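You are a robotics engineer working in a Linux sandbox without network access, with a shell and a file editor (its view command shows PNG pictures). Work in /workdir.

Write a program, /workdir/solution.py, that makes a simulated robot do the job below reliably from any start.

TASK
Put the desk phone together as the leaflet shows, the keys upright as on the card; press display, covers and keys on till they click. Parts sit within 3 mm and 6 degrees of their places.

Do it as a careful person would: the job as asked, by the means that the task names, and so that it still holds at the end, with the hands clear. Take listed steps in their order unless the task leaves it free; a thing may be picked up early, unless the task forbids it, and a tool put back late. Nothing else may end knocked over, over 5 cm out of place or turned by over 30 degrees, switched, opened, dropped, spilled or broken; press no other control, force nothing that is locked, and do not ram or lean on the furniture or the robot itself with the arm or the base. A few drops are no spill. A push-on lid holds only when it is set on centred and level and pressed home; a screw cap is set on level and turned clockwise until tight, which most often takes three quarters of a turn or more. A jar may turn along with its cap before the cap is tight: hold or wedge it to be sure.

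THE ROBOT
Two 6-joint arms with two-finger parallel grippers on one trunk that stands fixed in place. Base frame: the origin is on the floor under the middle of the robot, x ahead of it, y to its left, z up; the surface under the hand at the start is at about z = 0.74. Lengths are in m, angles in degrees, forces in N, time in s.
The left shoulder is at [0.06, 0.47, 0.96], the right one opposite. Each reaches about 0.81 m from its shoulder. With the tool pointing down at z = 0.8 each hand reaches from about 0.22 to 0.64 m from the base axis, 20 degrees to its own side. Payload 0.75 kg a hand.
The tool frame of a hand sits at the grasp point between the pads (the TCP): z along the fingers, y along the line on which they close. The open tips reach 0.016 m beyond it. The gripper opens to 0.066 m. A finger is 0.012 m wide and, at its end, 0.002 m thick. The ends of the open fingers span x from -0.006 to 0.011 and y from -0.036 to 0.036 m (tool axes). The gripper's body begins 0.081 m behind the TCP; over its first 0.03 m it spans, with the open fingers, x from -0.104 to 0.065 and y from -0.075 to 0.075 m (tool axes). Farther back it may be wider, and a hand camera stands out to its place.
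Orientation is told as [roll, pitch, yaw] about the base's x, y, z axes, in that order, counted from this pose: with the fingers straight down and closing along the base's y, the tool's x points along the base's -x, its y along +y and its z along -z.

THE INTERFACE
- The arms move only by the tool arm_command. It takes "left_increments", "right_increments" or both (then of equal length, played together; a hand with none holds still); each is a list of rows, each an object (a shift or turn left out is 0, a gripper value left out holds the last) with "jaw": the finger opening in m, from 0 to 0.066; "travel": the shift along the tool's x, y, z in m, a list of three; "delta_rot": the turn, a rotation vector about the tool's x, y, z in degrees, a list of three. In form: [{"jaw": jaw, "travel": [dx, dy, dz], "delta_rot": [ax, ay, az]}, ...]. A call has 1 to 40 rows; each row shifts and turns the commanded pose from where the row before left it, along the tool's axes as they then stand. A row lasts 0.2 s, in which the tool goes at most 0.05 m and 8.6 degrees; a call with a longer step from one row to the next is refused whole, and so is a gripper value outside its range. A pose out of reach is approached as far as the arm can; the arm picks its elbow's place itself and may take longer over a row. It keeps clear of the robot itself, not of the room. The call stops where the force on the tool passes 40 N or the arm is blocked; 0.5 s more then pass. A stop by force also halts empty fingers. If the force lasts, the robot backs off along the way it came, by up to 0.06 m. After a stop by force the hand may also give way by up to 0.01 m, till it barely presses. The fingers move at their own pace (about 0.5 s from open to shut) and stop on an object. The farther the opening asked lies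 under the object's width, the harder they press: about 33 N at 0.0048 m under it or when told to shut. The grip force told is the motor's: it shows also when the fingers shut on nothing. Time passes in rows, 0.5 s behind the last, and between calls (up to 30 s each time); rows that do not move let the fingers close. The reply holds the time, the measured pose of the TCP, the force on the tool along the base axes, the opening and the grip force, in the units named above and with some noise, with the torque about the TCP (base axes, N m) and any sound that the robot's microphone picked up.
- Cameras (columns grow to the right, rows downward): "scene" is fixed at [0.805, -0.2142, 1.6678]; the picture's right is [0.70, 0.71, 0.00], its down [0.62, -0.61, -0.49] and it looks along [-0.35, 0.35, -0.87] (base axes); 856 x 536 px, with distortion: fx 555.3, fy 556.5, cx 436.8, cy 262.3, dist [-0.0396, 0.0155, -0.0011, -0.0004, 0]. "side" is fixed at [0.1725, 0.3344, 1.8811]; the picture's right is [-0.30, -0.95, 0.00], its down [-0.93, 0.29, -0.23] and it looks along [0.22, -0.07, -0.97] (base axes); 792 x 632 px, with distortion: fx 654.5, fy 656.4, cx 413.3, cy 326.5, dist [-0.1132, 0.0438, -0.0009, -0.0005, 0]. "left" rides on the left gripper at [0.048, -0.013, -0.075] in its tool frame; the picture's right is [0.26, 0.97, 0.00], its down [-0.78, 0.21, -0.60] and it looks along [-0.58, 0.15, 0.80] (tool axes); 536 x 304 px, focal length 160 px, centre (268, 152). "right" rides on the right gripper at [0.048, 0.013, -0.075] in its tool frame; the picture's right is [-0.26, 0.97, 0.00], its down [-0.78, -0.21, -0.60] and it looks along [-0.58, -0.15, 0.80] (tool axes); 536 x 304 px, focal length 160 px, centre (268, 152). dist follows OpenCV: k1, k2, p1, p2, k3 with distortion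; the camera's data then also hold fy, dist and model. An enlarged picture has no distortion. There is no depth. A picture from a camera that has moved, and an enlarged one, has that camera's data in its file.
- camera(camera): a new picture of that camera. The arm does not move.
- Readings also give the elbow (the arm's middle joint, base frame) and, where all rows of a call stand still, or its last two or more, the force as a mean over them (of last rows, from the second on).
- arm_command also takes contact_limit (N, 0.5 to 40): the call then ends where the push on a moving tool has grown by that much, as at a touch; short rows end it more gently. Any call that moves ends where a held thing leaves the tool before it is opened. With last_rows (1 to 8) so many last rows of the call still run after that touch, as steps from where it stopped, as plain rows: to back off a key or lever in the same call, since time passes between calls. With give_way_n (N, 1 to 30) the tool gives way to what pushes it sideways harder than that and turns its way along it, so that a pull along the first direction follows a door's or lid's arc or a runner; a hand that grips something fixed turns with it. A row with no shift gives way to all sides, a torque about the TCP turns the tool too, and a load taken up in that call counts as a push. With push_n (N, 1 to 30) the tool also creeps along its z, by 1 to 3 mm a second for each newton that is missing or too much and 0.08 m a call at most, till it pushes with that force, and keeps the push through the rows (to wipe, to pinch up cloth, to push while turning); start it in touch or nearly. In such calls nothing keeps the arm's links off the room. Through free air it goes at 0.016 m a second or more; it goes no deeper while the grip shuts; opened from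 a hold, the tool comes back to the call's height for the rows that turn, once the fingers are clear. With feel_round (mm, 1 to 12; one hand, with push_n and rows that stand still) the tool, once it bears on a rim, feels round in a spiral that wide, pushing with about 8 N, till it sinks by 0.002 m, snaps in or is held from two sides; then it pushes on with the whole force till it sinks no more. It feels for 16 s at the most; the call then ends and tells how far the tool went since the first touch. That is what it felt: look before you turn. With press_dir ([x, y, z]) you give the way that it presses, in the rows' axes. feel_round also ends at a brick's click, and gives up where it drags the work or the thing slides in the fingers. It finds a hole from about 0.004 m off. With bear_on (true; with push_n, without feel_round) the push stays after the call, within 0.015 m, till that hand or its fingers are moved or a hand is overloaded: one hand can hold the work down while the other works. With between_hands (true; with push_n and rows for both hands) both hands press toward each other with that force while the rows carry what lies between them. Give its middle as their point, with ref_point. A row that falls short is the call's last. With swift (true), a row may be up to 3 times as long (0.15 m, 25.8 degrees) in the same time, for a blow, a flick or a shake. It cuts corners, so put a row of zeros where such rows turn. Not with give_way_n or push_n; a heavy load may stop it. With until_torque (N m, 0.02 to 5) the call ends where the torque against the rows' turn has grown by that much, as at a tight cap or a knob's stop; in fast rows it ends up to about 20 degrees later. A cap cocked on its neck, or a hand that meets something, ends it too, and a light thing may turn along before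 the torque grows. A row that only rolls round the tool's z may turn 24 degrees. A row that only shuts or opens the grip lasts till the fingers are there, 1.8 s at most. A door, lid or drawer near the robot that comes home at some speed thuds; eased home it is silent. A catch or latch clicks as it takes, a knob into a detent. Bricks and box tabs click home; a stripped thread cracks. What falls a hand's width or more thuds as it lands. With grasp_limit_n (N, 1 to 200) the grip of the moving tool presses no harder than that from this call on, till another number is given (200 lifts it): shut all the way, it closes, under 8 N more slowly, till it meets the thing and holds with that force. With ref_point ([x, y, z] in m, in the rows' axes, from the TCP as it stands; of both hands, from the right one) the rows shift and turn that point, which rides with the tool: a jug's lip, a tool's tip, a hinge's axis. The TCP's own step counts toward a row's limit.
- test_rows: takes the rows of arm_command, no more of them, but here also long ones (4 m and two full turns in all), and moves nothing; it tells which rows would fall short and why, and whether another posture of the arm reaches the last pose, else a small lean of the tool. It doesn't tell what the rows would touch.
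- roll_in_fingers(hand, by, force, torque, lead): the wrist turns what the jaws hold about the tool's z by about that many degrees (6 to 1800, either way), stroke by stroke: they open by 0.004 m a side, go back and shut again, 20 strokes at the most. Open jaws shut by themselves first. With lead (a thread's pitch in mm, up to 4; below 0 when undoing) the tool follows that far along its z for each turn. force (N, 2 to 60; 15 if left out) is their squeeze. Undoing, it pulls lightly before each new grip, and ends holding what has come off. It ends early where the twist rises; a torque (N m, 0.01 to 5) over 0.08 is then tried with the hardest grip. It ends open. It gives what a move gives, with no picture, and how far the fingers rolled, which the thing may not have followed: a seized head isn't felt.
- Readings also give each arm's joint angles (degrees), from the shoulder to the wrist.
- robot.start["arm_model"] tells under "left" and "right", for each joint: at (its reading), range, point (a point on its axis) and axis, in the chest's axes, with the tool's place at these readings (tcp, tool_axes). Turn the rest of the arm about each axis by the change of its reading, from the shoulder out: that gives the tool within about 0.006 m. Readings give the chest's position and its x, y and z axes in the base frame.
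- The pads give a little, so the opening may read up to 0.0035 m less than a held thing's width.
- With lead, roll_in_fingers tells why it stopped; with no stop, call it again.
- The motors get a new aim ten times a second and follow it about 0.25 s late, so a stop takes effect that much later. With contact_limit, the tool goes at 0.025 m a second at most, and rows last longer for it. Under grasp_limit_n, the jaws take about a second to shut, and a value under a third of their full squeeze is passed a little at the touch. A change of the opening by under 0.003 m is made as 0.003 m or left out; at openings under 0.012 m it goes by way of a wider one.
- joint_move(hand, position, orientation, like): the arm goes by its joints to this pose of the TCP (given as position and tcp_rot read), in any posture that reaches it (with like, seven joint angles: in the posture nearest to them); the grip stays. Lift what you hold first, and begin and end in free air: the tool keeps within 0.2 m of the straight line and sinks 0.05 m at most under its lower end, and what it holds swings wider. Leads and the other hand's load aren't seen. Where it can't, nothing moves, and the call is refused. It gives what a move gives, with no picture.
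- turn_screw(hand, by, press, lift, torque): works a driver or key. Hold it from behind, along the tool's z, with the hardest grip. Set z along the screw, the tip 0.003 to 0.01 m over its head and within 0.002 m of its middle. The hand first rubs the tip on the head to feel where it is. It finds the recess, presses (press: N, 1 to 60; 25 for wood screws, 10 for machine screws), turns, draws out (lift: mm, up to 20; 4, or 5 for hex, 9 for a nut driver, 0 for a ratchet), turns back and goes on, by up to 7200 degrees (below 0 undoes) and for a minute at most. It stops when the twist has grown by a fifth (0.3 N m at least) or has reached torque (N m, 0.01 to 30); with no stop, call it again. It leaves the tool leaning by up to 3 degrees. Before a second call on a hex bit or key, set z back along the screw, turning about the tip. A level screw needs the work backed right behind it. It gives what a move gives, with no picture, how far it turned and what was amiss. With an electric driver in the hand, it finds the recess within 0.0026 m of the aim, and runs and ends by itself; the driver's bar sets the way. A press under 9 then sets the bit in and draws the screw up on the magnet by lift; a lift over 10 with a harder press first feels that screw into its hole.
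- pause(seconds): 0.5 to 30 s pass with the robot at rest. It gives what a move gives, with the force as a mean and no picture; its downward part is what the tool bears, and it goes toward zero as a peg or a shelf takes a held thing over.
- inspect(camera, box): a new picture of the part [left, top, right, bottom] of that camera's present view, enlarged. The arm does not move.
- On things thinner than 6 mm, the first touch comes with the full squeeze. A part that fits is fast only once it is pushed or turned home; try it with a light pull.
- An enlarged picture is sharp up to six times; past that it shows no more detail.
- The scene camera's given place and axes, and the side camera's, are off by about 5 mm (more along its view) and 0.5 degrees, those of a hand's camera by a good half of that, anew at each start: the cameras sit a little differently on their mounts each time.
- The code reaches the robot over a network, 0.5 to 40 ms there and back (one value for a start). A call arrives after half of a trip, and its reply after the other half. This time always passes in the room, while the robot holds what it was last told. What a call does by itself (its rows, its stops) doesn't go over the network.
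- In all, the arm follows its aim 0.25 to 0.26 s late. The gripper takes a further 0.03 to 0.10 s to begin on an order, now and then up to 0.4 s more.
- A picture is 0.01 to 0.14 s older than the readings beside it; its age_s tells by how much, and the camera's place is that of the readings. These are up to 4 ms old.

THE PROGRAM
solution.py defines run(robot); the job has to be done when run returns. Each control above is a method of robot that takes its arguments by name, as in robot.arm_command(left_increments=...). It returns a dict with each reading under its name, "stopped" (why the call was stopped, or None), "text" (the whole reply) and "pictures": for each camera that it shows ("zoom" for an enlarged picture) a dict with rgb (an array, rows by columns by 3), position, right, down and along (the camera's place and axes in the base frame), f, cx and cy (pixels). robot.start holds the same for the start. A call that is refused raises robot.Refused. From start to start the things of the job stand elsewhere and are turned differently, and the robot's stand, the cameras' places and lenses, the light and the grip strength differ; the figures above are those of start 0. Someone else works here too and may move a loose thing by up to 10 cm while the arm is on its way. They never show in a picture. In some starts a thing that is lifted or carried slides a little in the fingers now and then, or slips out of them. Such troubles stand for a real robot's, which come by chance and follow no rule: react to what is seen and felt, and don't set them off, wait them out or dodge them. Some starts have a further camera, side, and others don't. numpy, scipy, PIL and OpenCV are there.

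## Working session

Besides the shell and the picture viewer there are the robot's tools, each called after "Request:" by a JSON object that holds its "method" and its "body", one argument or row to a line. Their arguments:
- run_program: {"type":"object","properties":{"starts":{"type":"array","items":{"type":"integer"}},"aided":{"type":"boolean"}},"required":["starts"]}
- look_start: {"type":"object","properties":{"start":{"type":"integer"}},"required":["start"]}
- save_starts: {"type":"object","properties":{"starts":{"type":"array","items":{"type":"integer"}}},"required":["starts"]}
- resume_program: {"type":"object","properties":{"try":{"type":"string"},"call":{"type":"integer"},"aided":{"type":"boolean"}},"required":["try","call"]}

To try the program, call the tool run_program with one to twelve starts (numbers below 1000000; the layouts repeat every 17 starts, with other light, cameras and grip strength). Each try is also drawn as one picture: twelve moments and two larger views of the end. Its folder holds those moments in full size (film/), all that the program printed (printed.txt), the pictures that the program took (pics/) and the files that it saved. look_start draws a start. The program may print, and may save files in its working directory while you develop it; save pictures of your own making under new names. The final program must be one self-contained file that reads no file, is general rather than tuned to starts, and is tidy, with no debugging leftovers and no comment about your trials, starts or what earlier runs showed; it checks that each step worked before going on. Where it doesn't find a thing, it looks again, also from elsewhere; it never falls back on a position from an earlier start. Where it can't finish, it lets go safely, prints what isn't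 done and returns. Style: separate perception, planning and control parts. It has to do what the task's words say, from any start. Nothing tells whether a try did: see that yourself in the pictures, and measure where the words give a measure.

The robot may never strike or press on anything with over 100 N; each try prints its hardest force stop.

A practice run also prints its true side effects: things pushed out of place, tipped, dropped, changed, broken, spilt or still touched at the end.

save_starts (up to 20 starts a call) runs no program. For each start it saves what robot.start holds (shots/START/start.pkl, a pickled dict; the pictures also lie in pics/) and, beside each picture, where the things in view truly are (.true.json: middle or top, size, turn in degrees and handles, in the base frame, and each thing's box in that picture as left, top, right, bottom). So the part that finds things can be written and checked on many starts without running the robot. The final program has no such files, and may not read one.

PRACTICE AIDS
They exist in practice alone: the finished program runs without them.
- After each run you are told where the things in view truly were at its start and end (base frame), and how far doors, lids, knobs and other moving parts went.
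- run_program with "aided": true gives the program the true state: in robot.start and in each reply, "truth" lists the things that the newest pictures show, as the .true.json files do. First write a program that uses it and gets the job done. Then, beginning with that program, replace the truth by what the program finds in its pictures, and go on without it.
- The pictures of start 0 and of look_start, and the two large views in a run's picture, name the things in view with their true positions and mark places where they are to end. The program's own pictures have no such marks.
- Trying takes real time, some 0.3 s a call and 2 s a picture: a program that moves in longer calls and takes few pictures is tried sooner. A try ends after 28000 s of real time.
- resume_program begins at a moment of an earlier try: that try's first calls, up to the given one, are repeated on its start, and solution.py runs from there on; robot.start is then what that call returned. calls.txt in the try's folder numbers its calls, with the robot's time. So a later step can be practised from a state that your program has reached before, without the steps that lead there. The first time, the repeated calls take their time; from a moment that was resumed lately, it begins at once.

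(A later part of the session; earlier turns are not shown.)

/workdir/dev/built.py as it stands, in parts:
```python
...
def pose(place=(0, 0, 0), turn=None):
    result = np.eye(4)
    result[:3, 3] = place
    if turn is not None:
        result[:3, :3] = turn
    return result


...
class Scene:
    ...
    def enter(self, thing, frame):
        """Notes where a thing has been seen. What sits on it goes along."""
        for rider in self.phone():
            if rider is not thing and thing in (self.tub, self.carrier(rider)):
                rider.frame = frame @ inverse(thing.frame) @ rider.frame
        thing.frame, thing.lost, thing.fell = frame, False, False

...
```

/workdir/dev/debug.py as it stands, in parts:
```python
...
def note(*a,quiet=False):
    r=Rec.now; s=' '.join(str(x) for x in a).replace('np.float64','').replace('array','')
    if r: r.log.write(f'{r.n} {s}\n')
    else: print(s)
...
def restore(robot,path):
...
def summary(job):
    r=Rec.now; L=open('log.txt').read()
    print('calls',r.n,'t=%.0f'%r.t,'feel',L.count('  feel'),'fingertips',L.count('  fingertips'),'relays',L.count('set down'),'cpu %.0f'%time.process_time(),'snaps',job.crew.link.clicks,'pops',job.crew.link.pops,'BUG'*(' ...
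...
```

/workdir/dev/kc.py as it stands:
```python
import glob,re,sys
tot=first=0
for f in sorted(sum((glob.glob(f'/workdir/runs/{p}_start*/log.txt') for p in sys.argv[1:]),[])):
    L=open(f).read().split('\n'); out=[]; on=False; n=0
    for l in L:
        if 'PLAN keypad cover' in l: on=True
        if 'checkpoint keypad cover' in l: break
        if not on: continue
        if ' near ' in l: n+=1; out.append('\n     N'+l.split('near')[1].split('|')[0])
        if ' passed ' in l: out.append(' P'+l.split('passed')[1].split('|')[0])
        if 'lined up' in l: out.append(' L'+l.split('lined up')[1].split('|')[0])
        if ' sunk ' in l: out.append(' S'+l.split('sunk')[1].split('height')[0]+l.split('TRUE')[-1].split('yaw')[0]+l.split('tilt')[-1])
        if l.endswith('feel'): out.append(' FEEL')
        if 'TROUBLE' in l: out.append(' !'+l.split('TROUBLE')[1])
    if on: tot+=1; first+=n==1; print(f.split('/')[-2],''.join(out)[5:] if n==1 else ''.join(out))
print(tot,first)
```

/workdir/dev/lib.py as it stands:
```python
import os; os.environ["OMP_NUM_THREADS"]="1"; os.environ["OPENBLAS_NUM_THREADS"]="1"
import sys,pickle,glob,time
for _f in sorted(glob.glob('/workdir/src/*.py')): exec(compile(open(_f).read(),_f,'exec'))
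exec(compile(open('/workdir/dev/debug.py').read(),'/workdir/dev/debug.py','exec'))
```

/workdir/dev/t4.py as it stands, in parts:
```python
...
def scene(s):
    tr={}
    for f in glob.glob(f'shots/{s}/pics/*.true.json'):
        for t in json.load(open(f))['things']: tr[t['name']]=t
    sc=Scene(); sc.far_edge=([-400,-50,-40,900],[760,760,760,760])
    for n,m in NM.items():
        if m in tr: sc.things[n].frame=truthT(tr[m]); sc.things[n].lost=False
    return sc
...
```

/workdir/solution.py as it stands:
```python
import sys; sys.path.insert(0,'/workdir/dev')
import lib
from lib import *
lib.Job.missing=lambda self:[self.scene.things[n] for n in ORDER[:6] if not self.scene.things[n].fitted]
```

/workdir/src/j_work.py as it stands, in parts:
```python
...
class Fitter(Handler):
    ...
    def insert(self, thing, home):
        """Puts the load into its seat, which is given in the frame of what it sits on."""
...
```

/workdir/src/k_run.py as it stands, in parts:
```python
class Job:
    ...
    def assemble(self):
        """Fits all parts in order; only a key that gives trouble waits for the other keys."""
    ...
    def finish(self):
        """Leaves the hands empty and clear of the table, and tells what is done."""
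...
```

Request:
{"method": "run_program", "body": {
  "starts": [114,131,148,165,182,129,146,132,121,123],
  "aided": true
}}

```text
start 114: the program ran to its end; ended at 599 s after 403 calls; force stops 0; side effects: none; picture: runs/053_start114/film.png
truly, at the start (base frame, m): phone tub middle [0.555, 0.265, 0.752], turned 93.0 degrees; circuit board middle [0.382, 0.501, 0.751], turned -98.0 degrees; phone speaker middle [0.317, 0.294, 0.748], turned 172.0 degrees; hook plunger middle [0.304, 0.358, 0.757], turned -110.0 degrees; spare handset middle [0.442, -0.186, 0.758], turned 84.0 degrees; phone display middle [0.346, 0.158, 0.75], turned -73.0 degrees; cradle cover middle [0.4, 0.702, 0.749], turned 48.0 degrees; keypad cover middle [0.63, 0.525, 0.746], turned -1.0 degrees; eight keycap middle [0.338, -0.063, 0.747], turned -137.0 degrees; star keycap middle [0.479, -0.027, 0.747], turned -100.0 degrees; three keycap middle [0.647, -0.127, 0.747], turned -150.0 degrees; five keycap middle [0.684, 0.256, 0.747], turned -134.0 degrees; pound keycap middle [0.562, 0.081, 0.747], turned 135.0 degrees; one keycap middle [0.557, 0.122, 0.747], turned -2.0 degrees; seven keycap middle [0.41, 0.095, 0.747], turned 112.0 degrees; zero keycap middle [0.389, -0.006, 0.747], turned 147.0 degrees
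truly, at the end (base frame, m): phone tub middle [0.551, 0.262, 0.752], turned 92.0 degrees; circuit board middle [0.549, 0.292, 0.76], turned 92.0 degrees; phone speaker middle [0.582, 0.187, 0.754], turned -36.0 degrees; hook plunger middle [0.533, 0.185, 0.763], turned 92.0 degrees; spare handset middle [0.442, -0.186, 0.758], turned 84.0 degrees; phone display middle [0.494, 0.29, 0.761], turned 92.0 degrees; cradle cover middle [0.553, 0.186, 0.768], turned 92.0 degrees; keypad cover middle [0.55, 0.291, 0.766], turned 92.0 degrees; eight keycap middle [0.338, -0.063, 0.747], turned -137.0 degrees; star keycap middle [0.479, -0.027, 0.747], turned -100.0 degrees; three keycap middle [0.647, -0.127, 0.747], turned -150.0 degrees; five keycap middle [0.684, 0.256, 0.747], turned -134.0 degrees; pound keycap middle [0.562, 0.081, 0.747], turned 135.0 degrees; one keycap middle [0.557, 0.122, 0.747], turned -2.0 degrees; seven keycap middle [0.41, 0.095, 0.747], turned 112.0 degrees; zero keycap middle [0.446, -0.031, 0.747], turned 165.0 degrees
Setback with the keypad cover: the keypad cover has slipped out
Setback with the keypad cover: the keypad cover has slipped out
The phone is put together.
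calls 403 t=599 feel 0 fingertips 1 relays 1 cpu 98 snaps 3 pops 0

start 131: the program ran to its end; ended at 495 s after 364 calls; force stops 0; side effects: none; picture: runs/053_start131/film.png
truly, at the start (base frame, m): phone tub middle [0.555, 0.265, 0.752], turned 93.0 degrees; circuit board middle [0.382, 0.501, 0.751], turned -98.0 degrees; phone speaker middle [0.317, 0.294, 0.748], turned 172.0 degrees; hook plunger middle [0.304, 0.358, 0.757], turned -110.0 degrees; spare handset middle [0.442, -0.186, 0.758], turned 84.0 degrees; phone display middle [0.346, 0.158, 0.75], turned -73.0 degrees; cradle cover middle [0.4, 0.702, 0.749], turned 48.0 degrees; keypad cover middle [0.63, 0.525, 0.746], turned -1.0 degrees; eight keycap middle [0.338, -0.063, 0.747], turned -137.0 degrees; star keycap middle [0.479, -0.027, 0.747], turned -100.0 degrees; three keycap middle [0.647, -0.127, 0.747], turned -150.0 degrees; five keycap middle [0.684, 0.256, 0.747], turned -134.0 degrees; pound keycap middle [0.562, 0.081, 0.747], turned 135.0 degrees; one keycap middle [0.557, 0.122, 0.747], turned -2.0 degrees; seven keycap middle [0.41, 0.095, 0.747], turned 112.0 degrees; zero keycap middle [0.389, -0.006, 0.747], turned 147.0 degrees
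truly, at the end (base frame, m): phone tub middle [0.56, 0.257, 0.752], turned 94.0 degrees; circuit board middle [0.557, 0.286, 0.76], turned 94.0 degrees; phone speaker middle [0.594, 0.183, 0.754], turned -37.0 degrees; hook plunger middle [0.546, 0.18, 0.763], turned 94.0 degrees; spare handset middle [0.442, -0.186, 0.758], turned 84.0 degrees; phone display middle [0.502, 0.282, 0.761], turned 94.0 degrees; cradle cover middle [0.565, 0.181, 0.768], turned 94.0 degrees; keypad cover middle [0.558, 0.286, 0.766], turned 94.0 degrees; eight keycap middle [0.338, -0.063, 0.747], turned -137.0 degrees; star keycap middle [0.479, -0.027, 0.747], turned -100.0 degrees; three keycap middle [0.647, -0.127, 0.747], turned -150.0 degrees; five keycap middle [0.684, 0.256, 0.747], turned -134.0 degrees; pound keycap middle [0.562, 0.081, 0.747], turned 135.0 degrees; one keycap middle [0.557, 0.122, 0.747], turned -2.0 degrees; seven keycap middle [0.41, 0.095, 0.747], turned 112.0 degrees; zero keycap middle [0.389, -0.006, 0.747], turned 147.0 degrees
The phone is put together.
calls 364 t=495 feel 2 fingertips 1 relays 1 cpu 60 snaps 3 pops 0

start 148: the program ran to its end; ended at 565 s after 422 calls; force stops 0; side effects: none; picture: runs/053_start148/film.png
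truly, at the start (base frame, m): phone tub middle [0.555, 0.265, 0.752], turned 93.0 degrees; circuit board middle [0.382, 0.501, 0.751], turned -98.0 degrees; phone speaker middle [0.317, 0.294, 0.748], turned 172.0 degrees; hook plunger middle [0.304, 0.358, 0.757], turned -110.0 degrees; spare handset middle [0.442, -0.186, 0.758], turned 84.0 degrees; phone display middle [0.346, 0.158, 0.75], turned -73.0 degrees; cradle cover middle [0.4, 0.702, 0.749], turned 48.0 degrees; keypad cover middle [0.63, 0.525, 0.746], turned -1.0 degrees; eight keycap middle [0.338, -0.063, 0.747], turned -137.0 degrees; star keycap middle [0.479, -0.027, 0.747], turned -100.0 degrees; three keycap middle [0.647, -0.127, 0.747], turned -150.0 degrees; five keycap middle [0.684, 0.256, 0.747], turned -134.0 degrees; pound keycap middle [0.562, 0.081, 0.747], turned 135.0 degrees; one keycap middle [0.557, 0.122, 0.747], turned -2.0 degrees; seven keycap middle [0.41, 0.095, 0.747], turned 112.0 degrees; zero keycap middle [0.389, -0.006, 0.747], turned 147.0 degrees
truly, at the end (base frame, m): phone tub middle [0.552, 0.249, 0.752], turned 95.0 degrees; circuit board middle [0.55, 0.277, 0.76], turned 95.0 degrees; phone speaker middle [0.587, 0.176, 0.754], turned -33.0 degrees; hook plunger middle [0.539, 0.172, 0.763], turned 95.0 degrees; spare handset middle [0.442, -0.186, 0.758], turned 84.0 degrees; phone display middle [0.495, 0.272, 0.761], turned 95.0 degrees; cradle cover middle [0.559, 0.173, 0.768], turned 95.0 degrees; keypad cover middle [0.549, 0.278, 0.766], turned 95.0 degrees; eight keycap middle [0.338, -0.063, 0.747], turned -137.0 degrees; star keycap middle [0.479, -0.027, 0.747], turned -100.0 degrees; three keycap middle [0.647, -0.127, 0.747], turned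 -150.0 degrees; five keycap middle [0.684, 0.256, 0.747], turned -134.0 degrees; pound keycap middle [0.562, 0.081, 0.747], turned 135.0 degrees; one keycap middle [0.557, 0.122, 0.747], turned -2.0 degrees; seven keycap middle [0.41, 0.095, 0.747], turned 112.0 degrees; zero keycap middle [0.389, -0.006, 0.747], turned 147.0 degrees
The phone is put together.
calls 422 t=565 feel 3 fingertips 1 relays 1 cpu 73 snaps 3 pops 0

start 165: the program ran to its end; ended at 524 s after 397 calls; force stops 0; side effects: none; picture: runs/053_start165/film.png
truly, at the start (base frame, m): phone tub middle [0.555, 0.265, 0.752], turned 93.0 degrees; circuit board middle [0.382, 0.501, 0.751], turned -98.0 degrees; phone speaker middle [0.317, 0.294, 0.748], turned 172.0 degrees; hook plunger middle [0.304, 0.358, 0.757], turned -110.0 degrees; spare handset middle [0.442, -0.186, 0.758], turned 84.0 degrees; phone display middle [0.346, 0.158, 0.75], turned -73.0 degrees; cradle cover middle [0.4, 0.702, 0.749], turned 48.0 degrees; keypad cover middle [0.63, 0.525, 0.746], turned -1.0 degrees; eight keycap middle [0.338, -0.063, 0.747], turned -137.0 degrees; star keycap middle [0.479, -0.027, 0.747], turned -100.0 degrees; three keycap middle [0.647, -0.127, 0.747], turned -150.0 degrees; five keycap middle [0.684, 0.256, 0.747], turned -134.0 degrees; pound keycap middle [0.562, 0.081, 0.747], turned 135.0 degrees; one keycap middle [0.557, 0.122, 0.747], turned -2.0 degrees; seven keycap middle [0.41, 0.095, 0.747], turned 112.0 degrees; zero keycap middle [0.389, -0.006, 0.747], turned 147.0 degrees
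truly, at the end (base frame, m): phone tub middle [0.56, 0.261, 0.752], turned 92.0 degrees; circuit board middle [0.559, 0.29, 0.76], turned 92.0 degrees; phone speaker middle [0.59, 0.186, 0.754], turned -37.0 degrees; hook plunger middle [0.542, 0.184, 0.763], turned 92.0 degrees; spare handset middle [0.442, -0.186, 0.758], turned 84.0 degrees; phone display middle [0.504, 0.288, 0.761], turned 92.0 degrees; cradle cover middle [0.562, 0.185, 0.768], turned 92.0 degrees; keypad cover middle [0.559, 0.29, 0.766], turned 92.0 degrees; eight keycap middle [0.338, -0.063, 0.747], turned -137.0 degrees; star keycap middle [0.479, -0.027, 0.747], turned -100.0 degrees; three keycap middle [0.647, -0.127, 0.747], turned -150.0 degrees; five keycap middle [0.684, 0.256, 0.747], turned -134.0 degrees; pound keycap middle [0.562, 0.081, 0.747], turned 135.0 degrees; one keycap middle [0.557, 0.122, 0.747], turned -2.0 degrees; seven keycap middle [0.41, 0.095, 0.747], turned 112.0 degrees; zero keycap middle [0.389, -0.006, 0.747], turned 147.0 degrees
The phone is put together.
calls 397 t=524 feel 2 fingertips 1 relays 1 cpu 67 snaps 3 pops 0

start 182: the program ran to its end; ended at 473 s after 363 calls; force stops 0; side effects: none; picture: runs/053_start182/film.png
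truly, at the start (base frame, m): phone tub middle [0.555, 0.265, 0.752], turned 93.0 degrees; circuit board middle [0.382, 0.501, 0.751], turned -98.0 degrees; phone speaker middle [0.317, 0.294, 0.748], turned 172.0 degrees; hook plunger middle [0.304, 0.358, 0.757], turned -110.0 degrees; spare handset middle [0.442, -0.186, 0.758], turned 84.0 degrees; phone display middle [0.346, 0.158, 0.75], turned -73.0 degrees; cradle cover middle [0.4, 0.702, 0.749], turned 48.0 degrees; keypad cover middle [0.63, 0.525, 0.746], turned -1.0 degrees; eight keycap middle [0.338, -0.063, 0.747], turned -137.0 degrees; star keycap middle [0.479, -0.027, 0.747], turned -100.0 degrees; three keycap middle [0.647, -0.127, 0.747], turned -150.0 degrees; five keycap middle [0.684, 0.256, 0.747], turned -134.0 degrees; pound keycap middle [0.562, 0.081, 0.747], turned 135.0 degrees; one keycap middle [0.557, 0.122, 0.747], turned -2.0 degrees; seven keycap middle [0.41, 0.095, 0.747], turned 112.0 degrees; zero keycap middle [0.389, -0.006, 0.747], turned 147.0 degrees
truly, at the end (base frame, m): phone tub middle [0.559, 0.256, 0.752], turned 93.0 degrees; circuit board middle [0.557, 0.286, 0.76], turned 93.0 degrees; phone speaker middle [0.592, 0.182, 0.754], turned -35.0 degrees; hook plunger middle [0.544, 0.179, 0.763], turned 94.0 degrees; spare handset middle [0.442, -0.186, 0.758], turned 84.0 degrees; phone display middle [0.502, 0.282, 0.761], turned 93.0 degrees; cradle cover middle [0.564, 0.181, 0.768], turned 93.0 degrees; keypad cover middle [0.558, 0.286, 0.766], turned 93.0 degrees; eight keycap middle [0.338, -0.063, 0.747], turned -137.0 degrees; star keycap middle [0.479, -0.027, 0.747], turned -100.0 degrees; three keycap middle [0.647, -0.127, 0.747], turned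 -150.0 degrees; five keycap middle [0.684, 0.256, 0.747], turned -134.0 degrees; pound keycap middle [0.562, 0.081, 0.747], turned 135.0 degrees; one keycap middle [0.557, 0.122, 0.747], turned -2.0 degrees; seven keycap middle [0.41, 0.095, 0.747], turned 112.0 degrees; zero keycap middle [0.389, -0.006, 0.747], turned 147.0 degrees
The phone is put together.
calls 363 t=473 feel 1 fingertips 1 relays 1 cpu 57 snaps 3 pops 0

start 129: the program ran to its end; ended at 476 s after 363 calls; force stops 0; side effects: none; picture: runs/053_start129/film.png
truly, at the start (base frame, m): phone tub middle [0.457, 0.078, 0.752], turned -94.0 degrees; circuit board middle [0.363, 0.322, 0.751], turned -93.0 degrees; phone speaker middle [0.254, 0.123, 0.748], turned -89.0 degrees; hook plunger middle [0.309, 0.053, 0.757], turned 123.0 degrees; spare handset middle [0.363, -0.288, 0.758], turned -169.0 degrees; phone display middle [0.295, -0.048, 0.75], turned 75.0 degrees; cradle cover middle [0.345, 0.537, 0.749], turned 136.0 degrees; keypad cover middle [0.589, 0.375, 0.746], turned 4.0 degrees; eight keycap middle [0.276, 0.202, 0.747], turned 175.0 degrees; star keycap middle [0.63, -0.074, 0.747], turned 166.0 degrees; three keycap middle [0.594, -0.213, 0.747], turned 1.0 degrees; five keycap middle [0.369, -0.106, 0.747], turned -92.0 degrees; pound keycap middle [0.451, -0.13, 0.747], turned 89.0 degrees; one keycap middle [0.258, -0.181, 0.747], turned -98.0 degrees; seven keycap middle [0.409, -0.074, 0.747], turned 79.0 degrees; zero keycap middle [0.571, -0.281, 0.747], turned 107.0 degrees
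truly, at the end (base frame, m): phone tub middle [0.464, 0.079, 0.752], turned -94.0 degrees; circuit board middle [0.462, 0.051, 0.76], turned -94.0 degrees; phone speaker middle [0.442, 0.157, 0.754], turned -2.0 degrees; hook plunger middle [0.49, 0.154, 0.763], turned -94.0 degrees; spare handset middle [0.363, -0.288, 0.758], turned -169.0 degrees; phone display middle [0.517, 0.047, 0.761], turned 86.0 degrees; cradle cover middle [0.47, 0.155, 0.768], turned -94.0 degrees; keypad cover middle [0.462, 0.05, 0.766], turned -94.0 degrees; eight keycap middle [0.276, 0.202, 0.747], turned 175.0 degrees; star keycap middle [0.63, -0.074, 0.747], turned 166.0 degrees; three keycap middle [0.594, -0.213, 0.747], turned 1.0 degrees; five keycap middle [0.369, -0.106, 0.747], turned -92.0 degrees; pound keycap middle [0.451, -0.13, 0.747], turned 89.0 degrees; one keycap middle [0.258, -0.181, 0.747], turned -98.0 degrees; seven keycap middle [0.409, -0.074, 0.747], turned 79.0 degrees; zero keycap middle [0.571, -0.281, 0.747], turned 107.0 degrees
The phone is put together.
calls 363 t=476 feel 0 fingertips 1 relays 1 cpu 62 snaps 3 pops 0

start 146: the program ran to its end; ended at 490 s after 361 calls; force stops 0; side effects: none; picture: runs/053_start146/film.png
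truly, at the start (base frame, m): phone tub middle [0.457, 0.078, 0.752], turned -94.0 degrees; circuit board middle [0.363, 0.322, 0.751], turned -93.0 degrees; phone speaker middle [0.254, 0.123, 0.748], turned -89.0 degrees; hook plunger middle [0.309, 0.053, 0.757], turned 123.0 degrees; spare handset middle [0.363, -0.288, 0.758], turned -169.0 degrees; phone display middle [0.295, -0.048, 0.75], turned 75.0 degrees; cradle cover middle [0.345, 0.537, 0.749], turned 136.0 degrees; keypad cover middle [0.589, 0.375, 0.746], turned 4.0 degrees; eight keycap middle [0.276, 0.202, 0.747], turned 175.0 degrees; star keycap middle [0.63, -0.074, 0.747], turned 166.0 degrees; three keycap middle [0.594, -0.213, 0.747], turned 1.0 degrees; five keycap middle [0.369, -0.106, 0.747], turned -92.0 degrees; pound keycap middle [0.451, -0.13, 0.747], turned 89.0 degrees; one keycap middle [0.258, -0.181, 0.747], turned -98.0 degrees; seven keycap middle [0.409, -0.074, 0.747], turned 79.0 degrees; zero keycap middle [0.571, -0.281, 0.747], turned 107.0 degrees
truly, at the end (base frame, m): phone tub middle [0.458, 0.077, 0.752], turned -95.0 degrees; circuit board middle [0.456, 0.049, 0.76], turned -95.0 degrees; phone speaker middle [0.436, 0.155, 0.754], turned -3.0 degrees; hook plunger middle [0.484, 0.151, 0.763], turned -94.0 degrees; spare handset middle [0.363, -0.288, 0.758], turned -169.0 degrees; phone display middle [0.511, 0.045, 0.761], turned 86.0 degrees; cradle cover middle [0.464, 0.153, 0.768], turned -95.0 degrees; keypad cover middle [0.456, 0.048, 0.766], turned -95.0 degrees; eight keycap middle [0.276, 0.202, 0.747], turned 175.0 degrees; star keycap middle [0.63, -0.074, 0.747], turned 166.0 degrees; three keycap middle [0.594, -0.213, 0.747], turned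 1.0 degrees; five keycap middle [0.369, -0.106, 0.747], turned -92.0 degrees; pound keycap middle [0.451, -0.13, 0.747], turned 89.0 degrees; one keycap middle [0.258, -0.181, 0.747], turned -98.0 degrees; seven keycap middle [0.409, -0.074, 0.747], turned 79.0 degrees; zero keycap middle [0.571, -0.281, 0.747], turned 107.0 degrees
The phone is put together.
calls 361 t=490 feel 1 fingertips 1 relays 1 cpu 65 snaps 3 pops 0

start 132: the program ran to its end; ended at 437 s after 343 calls; force stops 0; side effects: none; picture: runs/053_start132/film.png
truly, at the start (base frame, m): phone tub middle [0.51, 0.315, 0.752], turned -88.0 degrees; circuit board middle [0.401, 0.529, 0.751], turned -85.0 degrees; phone speaker middle [0.344, 0.343, 0.748], turned 102.0 degrees; hook plunger middle [0.644, 0.43, 0.757], turned -80.0 degrees; spare handset middle [0.545, -0.104, 0.758], turned -36.0 degrees; phone display middle [0.407, -0.019, 0.75], turned -47.0 degrees; cradle cover middle [0.388, 0.717, 0.749], turned -136.0 degrees; keypad cover middle [0.597, 0.566, 0.746], turned -4.0 degrees; eight keycap middle [0.492, 0.174, 0.747], turned -92.0 degrees; star keycap middle [0.376, 0.124, 0.747], turned -164.0 degrees; three keycap middle [0.616, 0.157, 0.747], turned 0.0 degrees; five keycap middle [0.364, 0.262, 0.747], turned -122.0 degrees; pound keycap middle [0.525, 0.026, 0.747], turned 109.0 degrees; one keycap middle [0.571, 0.095, 0.747], turned 114.0 degrees; seven keycap middle [0.308, 0.108, 0.747], turned -59.0 degrees; zero keycap middle [0.67, 0.356, 0.747], turned -148.0 degrees
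truly, at the end (base frame, m): phone tub middle [0.515, 0.319, 0.752], turned -86.0 degrees; circuit board middle [0.516, 0.291, 0.76], turned -86.0 degrees; phone speaker middle [0.482, 0.393, 0.754], turned 45.0 degrees; hook plunger middle [0.53, 0.397, 0.763], turned -86.0 degrees; spare handset middle [0.545, -0.104, 0.758], turned -36.0 degrees; phone display middle [0.571, 0.294, 0.761], turned -87.0 degrees; cradle cover middle [0.51, 0.395, 0.768], turned -86.0 degrees; keypad cover middle [0.517, 0.29, 0.766], turned -86.0 degrees; eight keycap middle [0.492, 0.174, 0.747], turned -92.0 degrees; star keycap middle [0.376, 0.124, 0.747], turned -164.0 degrees; three keycap middle [0.616, 0.157, 0.747], turned 0.0 degrees; five keycap middle [0.364, 0.262, 0.747], turned -122.0 degrees; pound keycap middle [0.525, 0.026, 0.747], turned 109.0 degrees; one keycap middle [0.571, 0.095, 0.747], turned 114.0 degrees; seven keycap middle [0.308, 0.108, 0.747], turned -59.0 degrees; zero keycap middle [0.67, 0.356, 0.747], turned -148.0 degrees
The phone is put together.
calls 343 t=437 feel 2 fingertips 1 relays 0 cpu 51 snaps 3 pops 0

start 121: the program ran to its end; ended at 466 s after 358 calls; force stops 0; side effects: none; picture: runs/053_start121/film.png
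truly, at the start (base frame, m): phone tub middle [0.501, 0.171, 0.752], turned -89.0 degrees; circuit board middle [0.374, 0.394, 0.751], turned -97.0 degrees; phone speaker middle [0.362, 0.522, 0.748], turned -126.0 degrees; hook plunger middle [0.611, -0.052, 0.757], turned 150.0 degrees; spare handset middle [0.627, -0.194, 0.758], turned -38.0 degrees; phone display middle [0.354, 0.061, 0.75], turned -92.0 degrees; cradle cover middle [0.499, 0.577, 0.749], turned -83.0 degrees; keypad cover middle [0.586, 0.388, 0.746], turned 0.0 degrees; eight keycap middle [0.39, -0.212, 0.747], turned -165.0 degrees; star keycap middle [0.4, 0.034, 0.747], turned -168.0 degrees; three keycap middle [0.31, -0.067, 0.747], turned -54.0 degrees; five keycap middle [0.401, -0.004, 0.747], turned 163.0 degrees; pound keycap middle [0.361, -0.05, 0.747], turned 125.0 degrees; one keycap middle [0.535, 0.009, 0.747], turned -95.0 degrees; seven keycap middle [0.569, -0.047, 0.747], turned 47.0 degrees; zero keycap middle [0.385, -0.103, 0.747], turned -88.0 degrees
truly, at the end (base frame, m): phone tub middle [0.5, 0.173, 0.752], turned -89.0 degrees; circuit board middle [0.501, 0.144, 0.76], turned -89.0 degrees; phone speaker middle [0.471, 0.248, 0.754], turned -32.0 degrees; hook plunger middle [0.518, 0.249, 0.763], turned -89.0 degrees; spare handset middle [0.627, -0.194, 0.758], turned -38.0 degrees; phone display middle [0.556, 0.145, 0.761], turned -88.0 degrees; cradle cover middle [0.499, 0.249, 0.768], turned -89.0 degrees; keypad cover middle [0.501, 0.144, 0.766], turned -89.0 degrees; eight keycap middle [0.39, -0.212, 0.747], turned -165.0 degrees; star keycap middle [0.4, 0.034, 0.747], turned -168.0 degrees; three keycap middle [0.31, -0.067, 0.747], turned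 -54.0 degrees; five keycap middle [0.401, -0.004, 0.747], turned 163.0 degrees; pound keycap middle [0.361, -0.05, 0.747], turned 125.0 degrees; one keycap middle [0.535, 0.009, 0.747], turned -95.0 degrees; seven keycap middle [0.569, -0.047, 0.747], turned 47.0 degrees; zero keycap middle [0.385, -0.103, 0.747], turned -88.0 degrees
The phone is put together.
calls 358 t=466 feel 0 fingertips 1 relays 1 cpu 60 snaps 3 pops 0

start 123: the program ran to its end; ended at 465 s after 387 calls; force stops 0; side effects: none; picture: runs/053_start123/film.png
truly, at the start (base frame, m): phone tub middle [0.436, 0.286, 0.752], turned 2.0 degrees; circuit board middle [0.337, 0.49, 0.751], turned -97.0 degrees; phone speaker middle [0.283, 0.33, 0.748], turned 14.0 degrees; hook plunger middle [0.264, 0.248, 0.757], turned 64.0 degrees; spare handset middle [0.571, 0.003, 0.758], turned -4.0 degrees; phone display middle [0.271, 0.148, 0.75], turned -96.0 degrees; cradle cover middle [0.339, 0.711, 0.749], turned 173.0 degrees; keypad cover middle [0.562, 0.583, 0.746], turned 0.0 degrees; eight keycap middle [0.51, -0.03, 0.747], turned 26.0 degrees; star keycap middle [0.511, 0.435, 0.747], turned -4.0 degrees; three keycap middle [0.44, 0.049, 0.747], turned -78.0 degrees; five keycap middle [0.305, -0.015, 0.747], turned -144.0 degrees; pound keycap middle [0.493, 0.12, 0.747], turned -21.0 degrees; one keycap middle [0.592, 0.154, 0.747], turned -132.0 degrees; seven keycap middle [0.438, -0.004, 0.747], turned 178.0 degrees; zero keycap middle [0.617, 0.297, 0.747], turned 47.0 degrees
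truly, at the end (base frame, m): phone tub middle [0.434, 0.29, 0.752], turned 2.0 degrees; circuit board middle [0.463, 0.291, 0.76], turned 2.0 degrees; phone speaker middle [0.359, 0.259, 0.754], turned 46.0 degrees; hook plunger middle [0.357, 0.307, 0.763], turned 2.0 degrees; spare handset middle [0.571, 0.003, 0.758], turned -4.0 degrees; phone display middle [0.461, 0.346, 0.761], turned -178.0 degrees; cradle cover middle [0.358, 0.287, 0.768], turned 2.0 degrees; keypad cover middle [0.463, 0.291, 0.766], turned 2.0 degrees; eight keycap middle [0.51, -0.03, 0.747], turned 26.0 degrees; star keycap middle [0.511, 0.435, 0.747], turned -4.0 degrees; three keycap middle [0.412, 0.117, 0.747], turned -88.0 degrees; five keycap middle [0.305, -0.015, 0.747], turned -144.0 degrees; pound keycap middle [0.493, 0.12, 0.747], turned -21.0 degrees; one keycap middle [0.592, 0.154, 0.747], turned -132.0 degrees; seven keycap middle [0.438, -0.004, 0.747], turned 178.0 degrees; zero keycap middle [0.617, 0.297, 0.747], turned 47.0 degrees
The phone is put together.
calls 387 t=464 feel 0 fingertips 1 relays 0 cpu 55 snaps 3 pops 0
```

```bash
cd /workdir; cp dev/built_v1.py solution.py; python3 dev/kc.py 053; grep -h -B1 -A1 RIVAL runs/053_start*/log.txt | cut -c1-160; grep -h "SEAT keypad" runs/04[89]_start*/log.txt runs/05[23]_start*/log.txt | awk '{print $8}' | cut -d'|' -f1 | sort -n | tr '\n' ' '
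```

```text
053_start114 e keypad cover has slipped out  ! the keypad cover has slipped out 
     N [3.7 1.1 9.8 P [3.7 1.1 9.8 L [1.0 0.3 5.7 S [-0.4 -1.5 1.2|0.1 0.1 -0.3]  [29. -0.]  0 z [20. 34.]
053_start121  N [3.7 0.2 12.2 P [2.8 -0.8 8.9 L [-1.2 -1.2 2.8 S [-0.3 0.0 -0.1|-0.1 0.1 -0.0]  [29.   0.5]  0 z [20. 34.]
053_start123  N [0.9 1.0 11.1 P [0.9 1.0 11.1 L [0.5 -0.4 8.3 S [0.5 -0.1 1.3|-0.2 0.2 0.1]  [29. -1.]  0 z [20. 34.]
053_start129  N [4.3 -1.7 9.4 P [4.3 -1.7 9.4 L [0.1 0.4 8.7 S [-0.4 -0.0 1.8|0.7 0.2 0.1]  [29.1  0. ]  1 z [20. 35.]
053_start131  N [4.1 -0.0 11.7 P [4.1 -0.0 11.7 L [0.1 -0.6 10.3 S [-0.3 -1.5 0.8|-0.1 0.0 -0.1]  [29.1 -0. ]  0 z [20. 33.]
053_start132  N [3.8 -0.9 12.3 P [3.7 -1.0 11.2 L [0.5 0.9 8.7 S [2.1 1.6 5.9|0.5 0.1 -0.1]  [31.1  1.9]  1 z [24. 39.] FEEL S [-2.4 3.2 1.1|-0.2 0.1 1.1]  [29.1 -0. ]  0 z [20. 34.]
053_start146  N [4.7 -0.9 15.2 P [4.5 -1.2 11.9 L [-0.2 0.2 7.4 S [1.4 2.1 6.1|1.3 -0.3 -0.3]  [30.9  2.2]  1 z [23. 41.] FEEL S [2.5 4.5 1.9|0.8 -0.4 -0.2]  [29.1  0.5]  1 z [20. 35.]
053_start148  N [3.0 1.5 10.8 P [3.0 1.5 10.8 L [0.3 -0.4 8.2 S [-0.4 -1.1 1.3|-0.1 0.0 -0.2]  [29.1 -0.5]  0 z [20. 33.]
053_start165  N [2.3 1.4 12.0 P [2.4 1.5 11.6 L [-0.2 -0.8 8.2 S [-0.4 -0.5 1.1|0.3 -0.1 -0.0]  [29. -0.]  0 z [20. 34.]
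053_start182  N [3.0 0.5 11.9 P [3.4 0.5 11.6 L [-0.1 -0.2 9.8 S [0.0 -0.9 0.9|-0.1 0.1 -0.0]  [29.  -0.5]  0 z [20. 34.]
10 10
0.1 0.2 0.4 0.6 0.7 0.8 0.8 0.9 0.9 1.0 1.0 1.0 1.1 1.1 1.1 1.1 1.1 1.1 1.2 1.2 1.2 1.2 1.2 1.2 1.3 1.3 1.3 1.3 1.4 1.5 1.5 1.5 1.6 1.6 1.6 1.7 1.7 1.8 1.9 2.1 2.1 3.3 5.5 6.1 
```

```bash
cd /workdir; grep "checkpoint keypad" runs/053_start129/log.txt; cat > solution.py <<'F'
import sys; sys.path.insert(0,'/workdir/dev')
from lib import *
def run(robot):
    job=restore(robot,'/workdir/runs/053_start129/ck/keypad_cover.ck'); crew,scene,planner,fitter=job.crew,job.scene,job.planner,job.fitter
    shifts=[(0,23),(26,0),(0,-23),(-26,23),(0,69),(-52,-46),(78,0),(12,-12),(0,46),(-70,60),(52,0),(0,-46),(30,30)]; insert=fitter.insert; done=set()
    def wrong(thing,home):
        if thing.name not in done:
            done.add(thing.name); s=shifts.pop(0); note('WRONG',s); scene.enter(scene.tub,scene.tub.frame@pose((*s,0)))
        insert(thing,home)
    fitter.insert=wrong
    try: job.assemble()
    except Trouble as t: print('Giving up',t)
    job.finish(); summary(job)
F
```

```text
362 == checkpoint keypad cover t=470
```

```bash
cd /workdir && ls && cat solution.py && ls src dev runs | head -120
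```

```text
dev
pics
runs
shots
solution.py
src
start0
view
import sys; sys.path.insert(0,'/workdir/dev')
from lib import *
def run(robot):
    job=restore(robot,'/workdir/runs/053_start129/ck/keypad_cover.ck'); crew,scene,planner,fitter=job.crew,job.scene,job.planner,job.fitter
    shifts=[(0,23),(26,0),(0,-23),(-26,23),(0,69),(-52,-46),(78,0),(12,-12),(0,46),(-70,60),(52,0),(0,-46),(30,30)]; insert=fitter.insert; done=set()
    def wrong(thing,home):
        if thing.name not in done:
            done.add(thing.name); s=shifts.pop(0); note('WRONG',s); scene.enter(scene.tub,scene.tub.frame@pose((*s,0)))
        insert(thing,home)
    fitter.insert=wrong
    try: job.assemble()
    except Trouble as t: print('Giving up',t)
    job.finish(); summary(job)
dev:
R.pkl
__pycache__
alias.py
alias2.py
basic.py
build.py
built.py
built_v1.py
common.py
ctl.py
debug.py
dims.pkl
dr2.py
dr3.py
drift.py
e_pop.py
e_pop2.py
e_pop3.py
ed.py
err1.pkl
err1.py
err2.py
f114.py
f2.py
f3.py
f4.py
fing.py
g1.py
g2.py
g3.py
g4.py
geofit.py
glyphs.pkl
glyphs.txt
h1.py
jl.py
k1.py
k2.py
k3.py
k4.py
k5.py
kc.py
lag.py
lag2.py
lag3.py
lag4.py
lag5.py
lag6.py
lag7.py
lag8.py
lagrows.pkl
lib.py
list2.py
list_starts.py
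m.py
m2.py
m3.py
m4.py
m5.py
m6.py
mont.py
mosaic.py
mounts.pkl
p1.py
p2.py
plans.py
pop_a.py
pop_b.py
pp.py
reach.py
rect.py
res.sh
s1.py
s2.py
s3.py
s4.py
sol_cover.py
sol_dev.py
sol_drop.py
sol_show.py
src_bak1
src_bak2
src_bak3
src_bak4
src_bak5
src_bak6
src_bak7
src_bak8
starts.txt
sv.py
sym.pkl
sym.py
sym2.py
sym3.py
sym4.py
t1.py
t10.py
t11.py
t12.py
t2.py
t3.py
t4.py
t5.py
t6.py
t7.py
t8.py
t9.py
t_fast.sh
tubb.py
tubc.py
tubr.py
tubv.py
u.py
u2.py
u3.py
w1.py
w2.py

runs:
```

Request:
{"method": "resume_program", "body": {
  "try": "053_start129",
  "call": 362,
  "aided": true
}}

```text
start 129: the program ran to its end; ended at 2390 s after 982 calls; force stops 0; side effects: none; picture: runs/054_start129/film.png
truly, at the start (base frame, m): phone tub middle [0.457, 0.078, 0.752], turned -94.0 degrees; circuit board middle [0.363, 0.322, 0.751], turned -93.0 degrees; phone speaker middle [0.254, 0.123, 0.748], turned -89.0 degrees; hook plunger middle [0.309, 0.053, 0.757], turned 123.0 degrees; spare handset middle [0.363, -0.288, 0.758], turned -169.0 degrees; phone display middle [0.295, -0.048, 0.75], turned 75.0 degrees; cradle cover middle [0.345, 0.537, 0.749], turned 136.0 degrees; keypad cover middle [0.589, 0.375, 0.746], turned 4.0 degrees; eight keycap middle [0.276, 0.202, 0.747], turned 175.0 degrees; star keycap middle [0.63, -0.074, 0.747], turned 166.0 degrees; three keycap middle [0.594, -0.213, 0.747], turned 1.0 degrees; five keycap middle [0.369, -0.106, 0.747], turned -92.0 degrees; pound keycap middle [0.451, -0.13, 0.747], turned 89.0 degrees; one keycap middle [0.258, -0.181, 0.747], turned -98.0 degrees; seven keycap middle [0.409, -0.074, 0.747], turned 79.0 degrees; zero keycap middle [0.571, -0.281, 0.747],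 turned 107.0 degrees
truly, at the end (base frame, m): phone tub middle [0.485, 0.085, 0.752], turned -94.0 degrees; circuit board middle [0.483, 0.056, 0.76], turned -94.0 degrees; phone speaker middle [0.462, 0.163, 0.754], turned -1.0 degrees; hook plunger middle [0.509, 0.16, 0.763], turned -94.0 degrees; spare handset middle [0.489, 0.16, 0.787], turned -94.0 degrees; phone display middle [0.538, 0.052, 0.761], turned 87.0 degrees; cradle cover middle [0.489, 0.161, 0.768], turned -94.0 degrees; keypad cover middle [0.483, 0.056, 0.766], turned -94.0 degrees; eight keycap middle [0.44, 0.071, 0.772], turned -94.0 degrees; star keycap middle [0.419, 0.098, 0.772], turned -95.0 degrees; three keycap middle [0.484, 0.042, 0.772], turned -95.0 degrees; five keycap middle [0.463, 0.069, 0.772], turned -94.0 degrees; pound keycap middle [0.415, 0.046, 0.772], turned -93.0 degrees; one keycap middle [0.488, 0.094, 0.772], turned -94.0 degrees; seven keycap middle [0.442, 0.097, 0.772], turned -94.0 degrees; zero keycap middle [0.417, 0.072, 0.772], turned -94.0 degrees
Setback with the key 5: the phone is not where it was
Setback with the key 7: the phone is not where it was
Setback with the key *: the phone is not where it was
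The phone is put together.
calls 1344 t=2390 feel 7 fingertips 0 relays 9 cpu 554 snaps 15 pops 0
```

```bash
cd /workdir && grep -nE "WRONG|RIVAL|TROUBLE" runs/054_start129/log.txt | cut -c1-200 | head -70; python3 dev/build.py && cp dev/built.py solution.py && wc solution.py && awk 'length>120' solution.py | wc -l && grep -nE "#D|note\(|debug|import " solution.py | head -30
```

```text
13:391 WRONG (0, 23)
45:427 WRONG (26, 0)
47:431     RIVAL 0.43 0.82
85:485 WRONG (0, -23)
87:488     RIVAL 0.42 0.82
128:545 WRONG (-26, 23)
130:548     RIVAL 0.46 0.79
164:589 WRONG (0, 69)
167:592 TROUBLE the phone is not where it was 
211:660 WRONG (-52, -46)
213:663     RIVAL 0.21 0.75
271:736 WRONG (78, 0)
274:740 TROUBLE the phone is not where it was 
315:803 WRONG (12, -12)
346:839 WRONG (0, 46)
348:842     RIVAL 0.46 0.74
556:1119 WRONG (-70, 60)
559:1122 TROUBLE the phone is not where it was 
615:1219 WRONG (52, 0)
617:1222     RIVAL 0.36 0.74
646:1259 WRONG (0, -46)
648:1262     RIVAL 0.37 0.73
693:1320 WRONG (30, 30)
695:1323     RIVAL 0.34 0.82
undefined set()
unused defs []
unused in edges_from {'eye'}
unused in hides {'eye'}
lines 2612 longest 120
  2612  15602 132867 solution.py
0
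7:import collections
8:import contextlib
9:import copy
10:import functools
11:import itertools
12:from dataclasses import dataclass, field, replace
14:import cv2
15:import numpy as np
16:from scipy.fft import irfft2, rfft2
17:from scipy.ndimage import minimum_filter1d
18:from scipy.optimize import least_squares, linear_sum_assignment
19:from scipy.spatial.transform import Rotation
```

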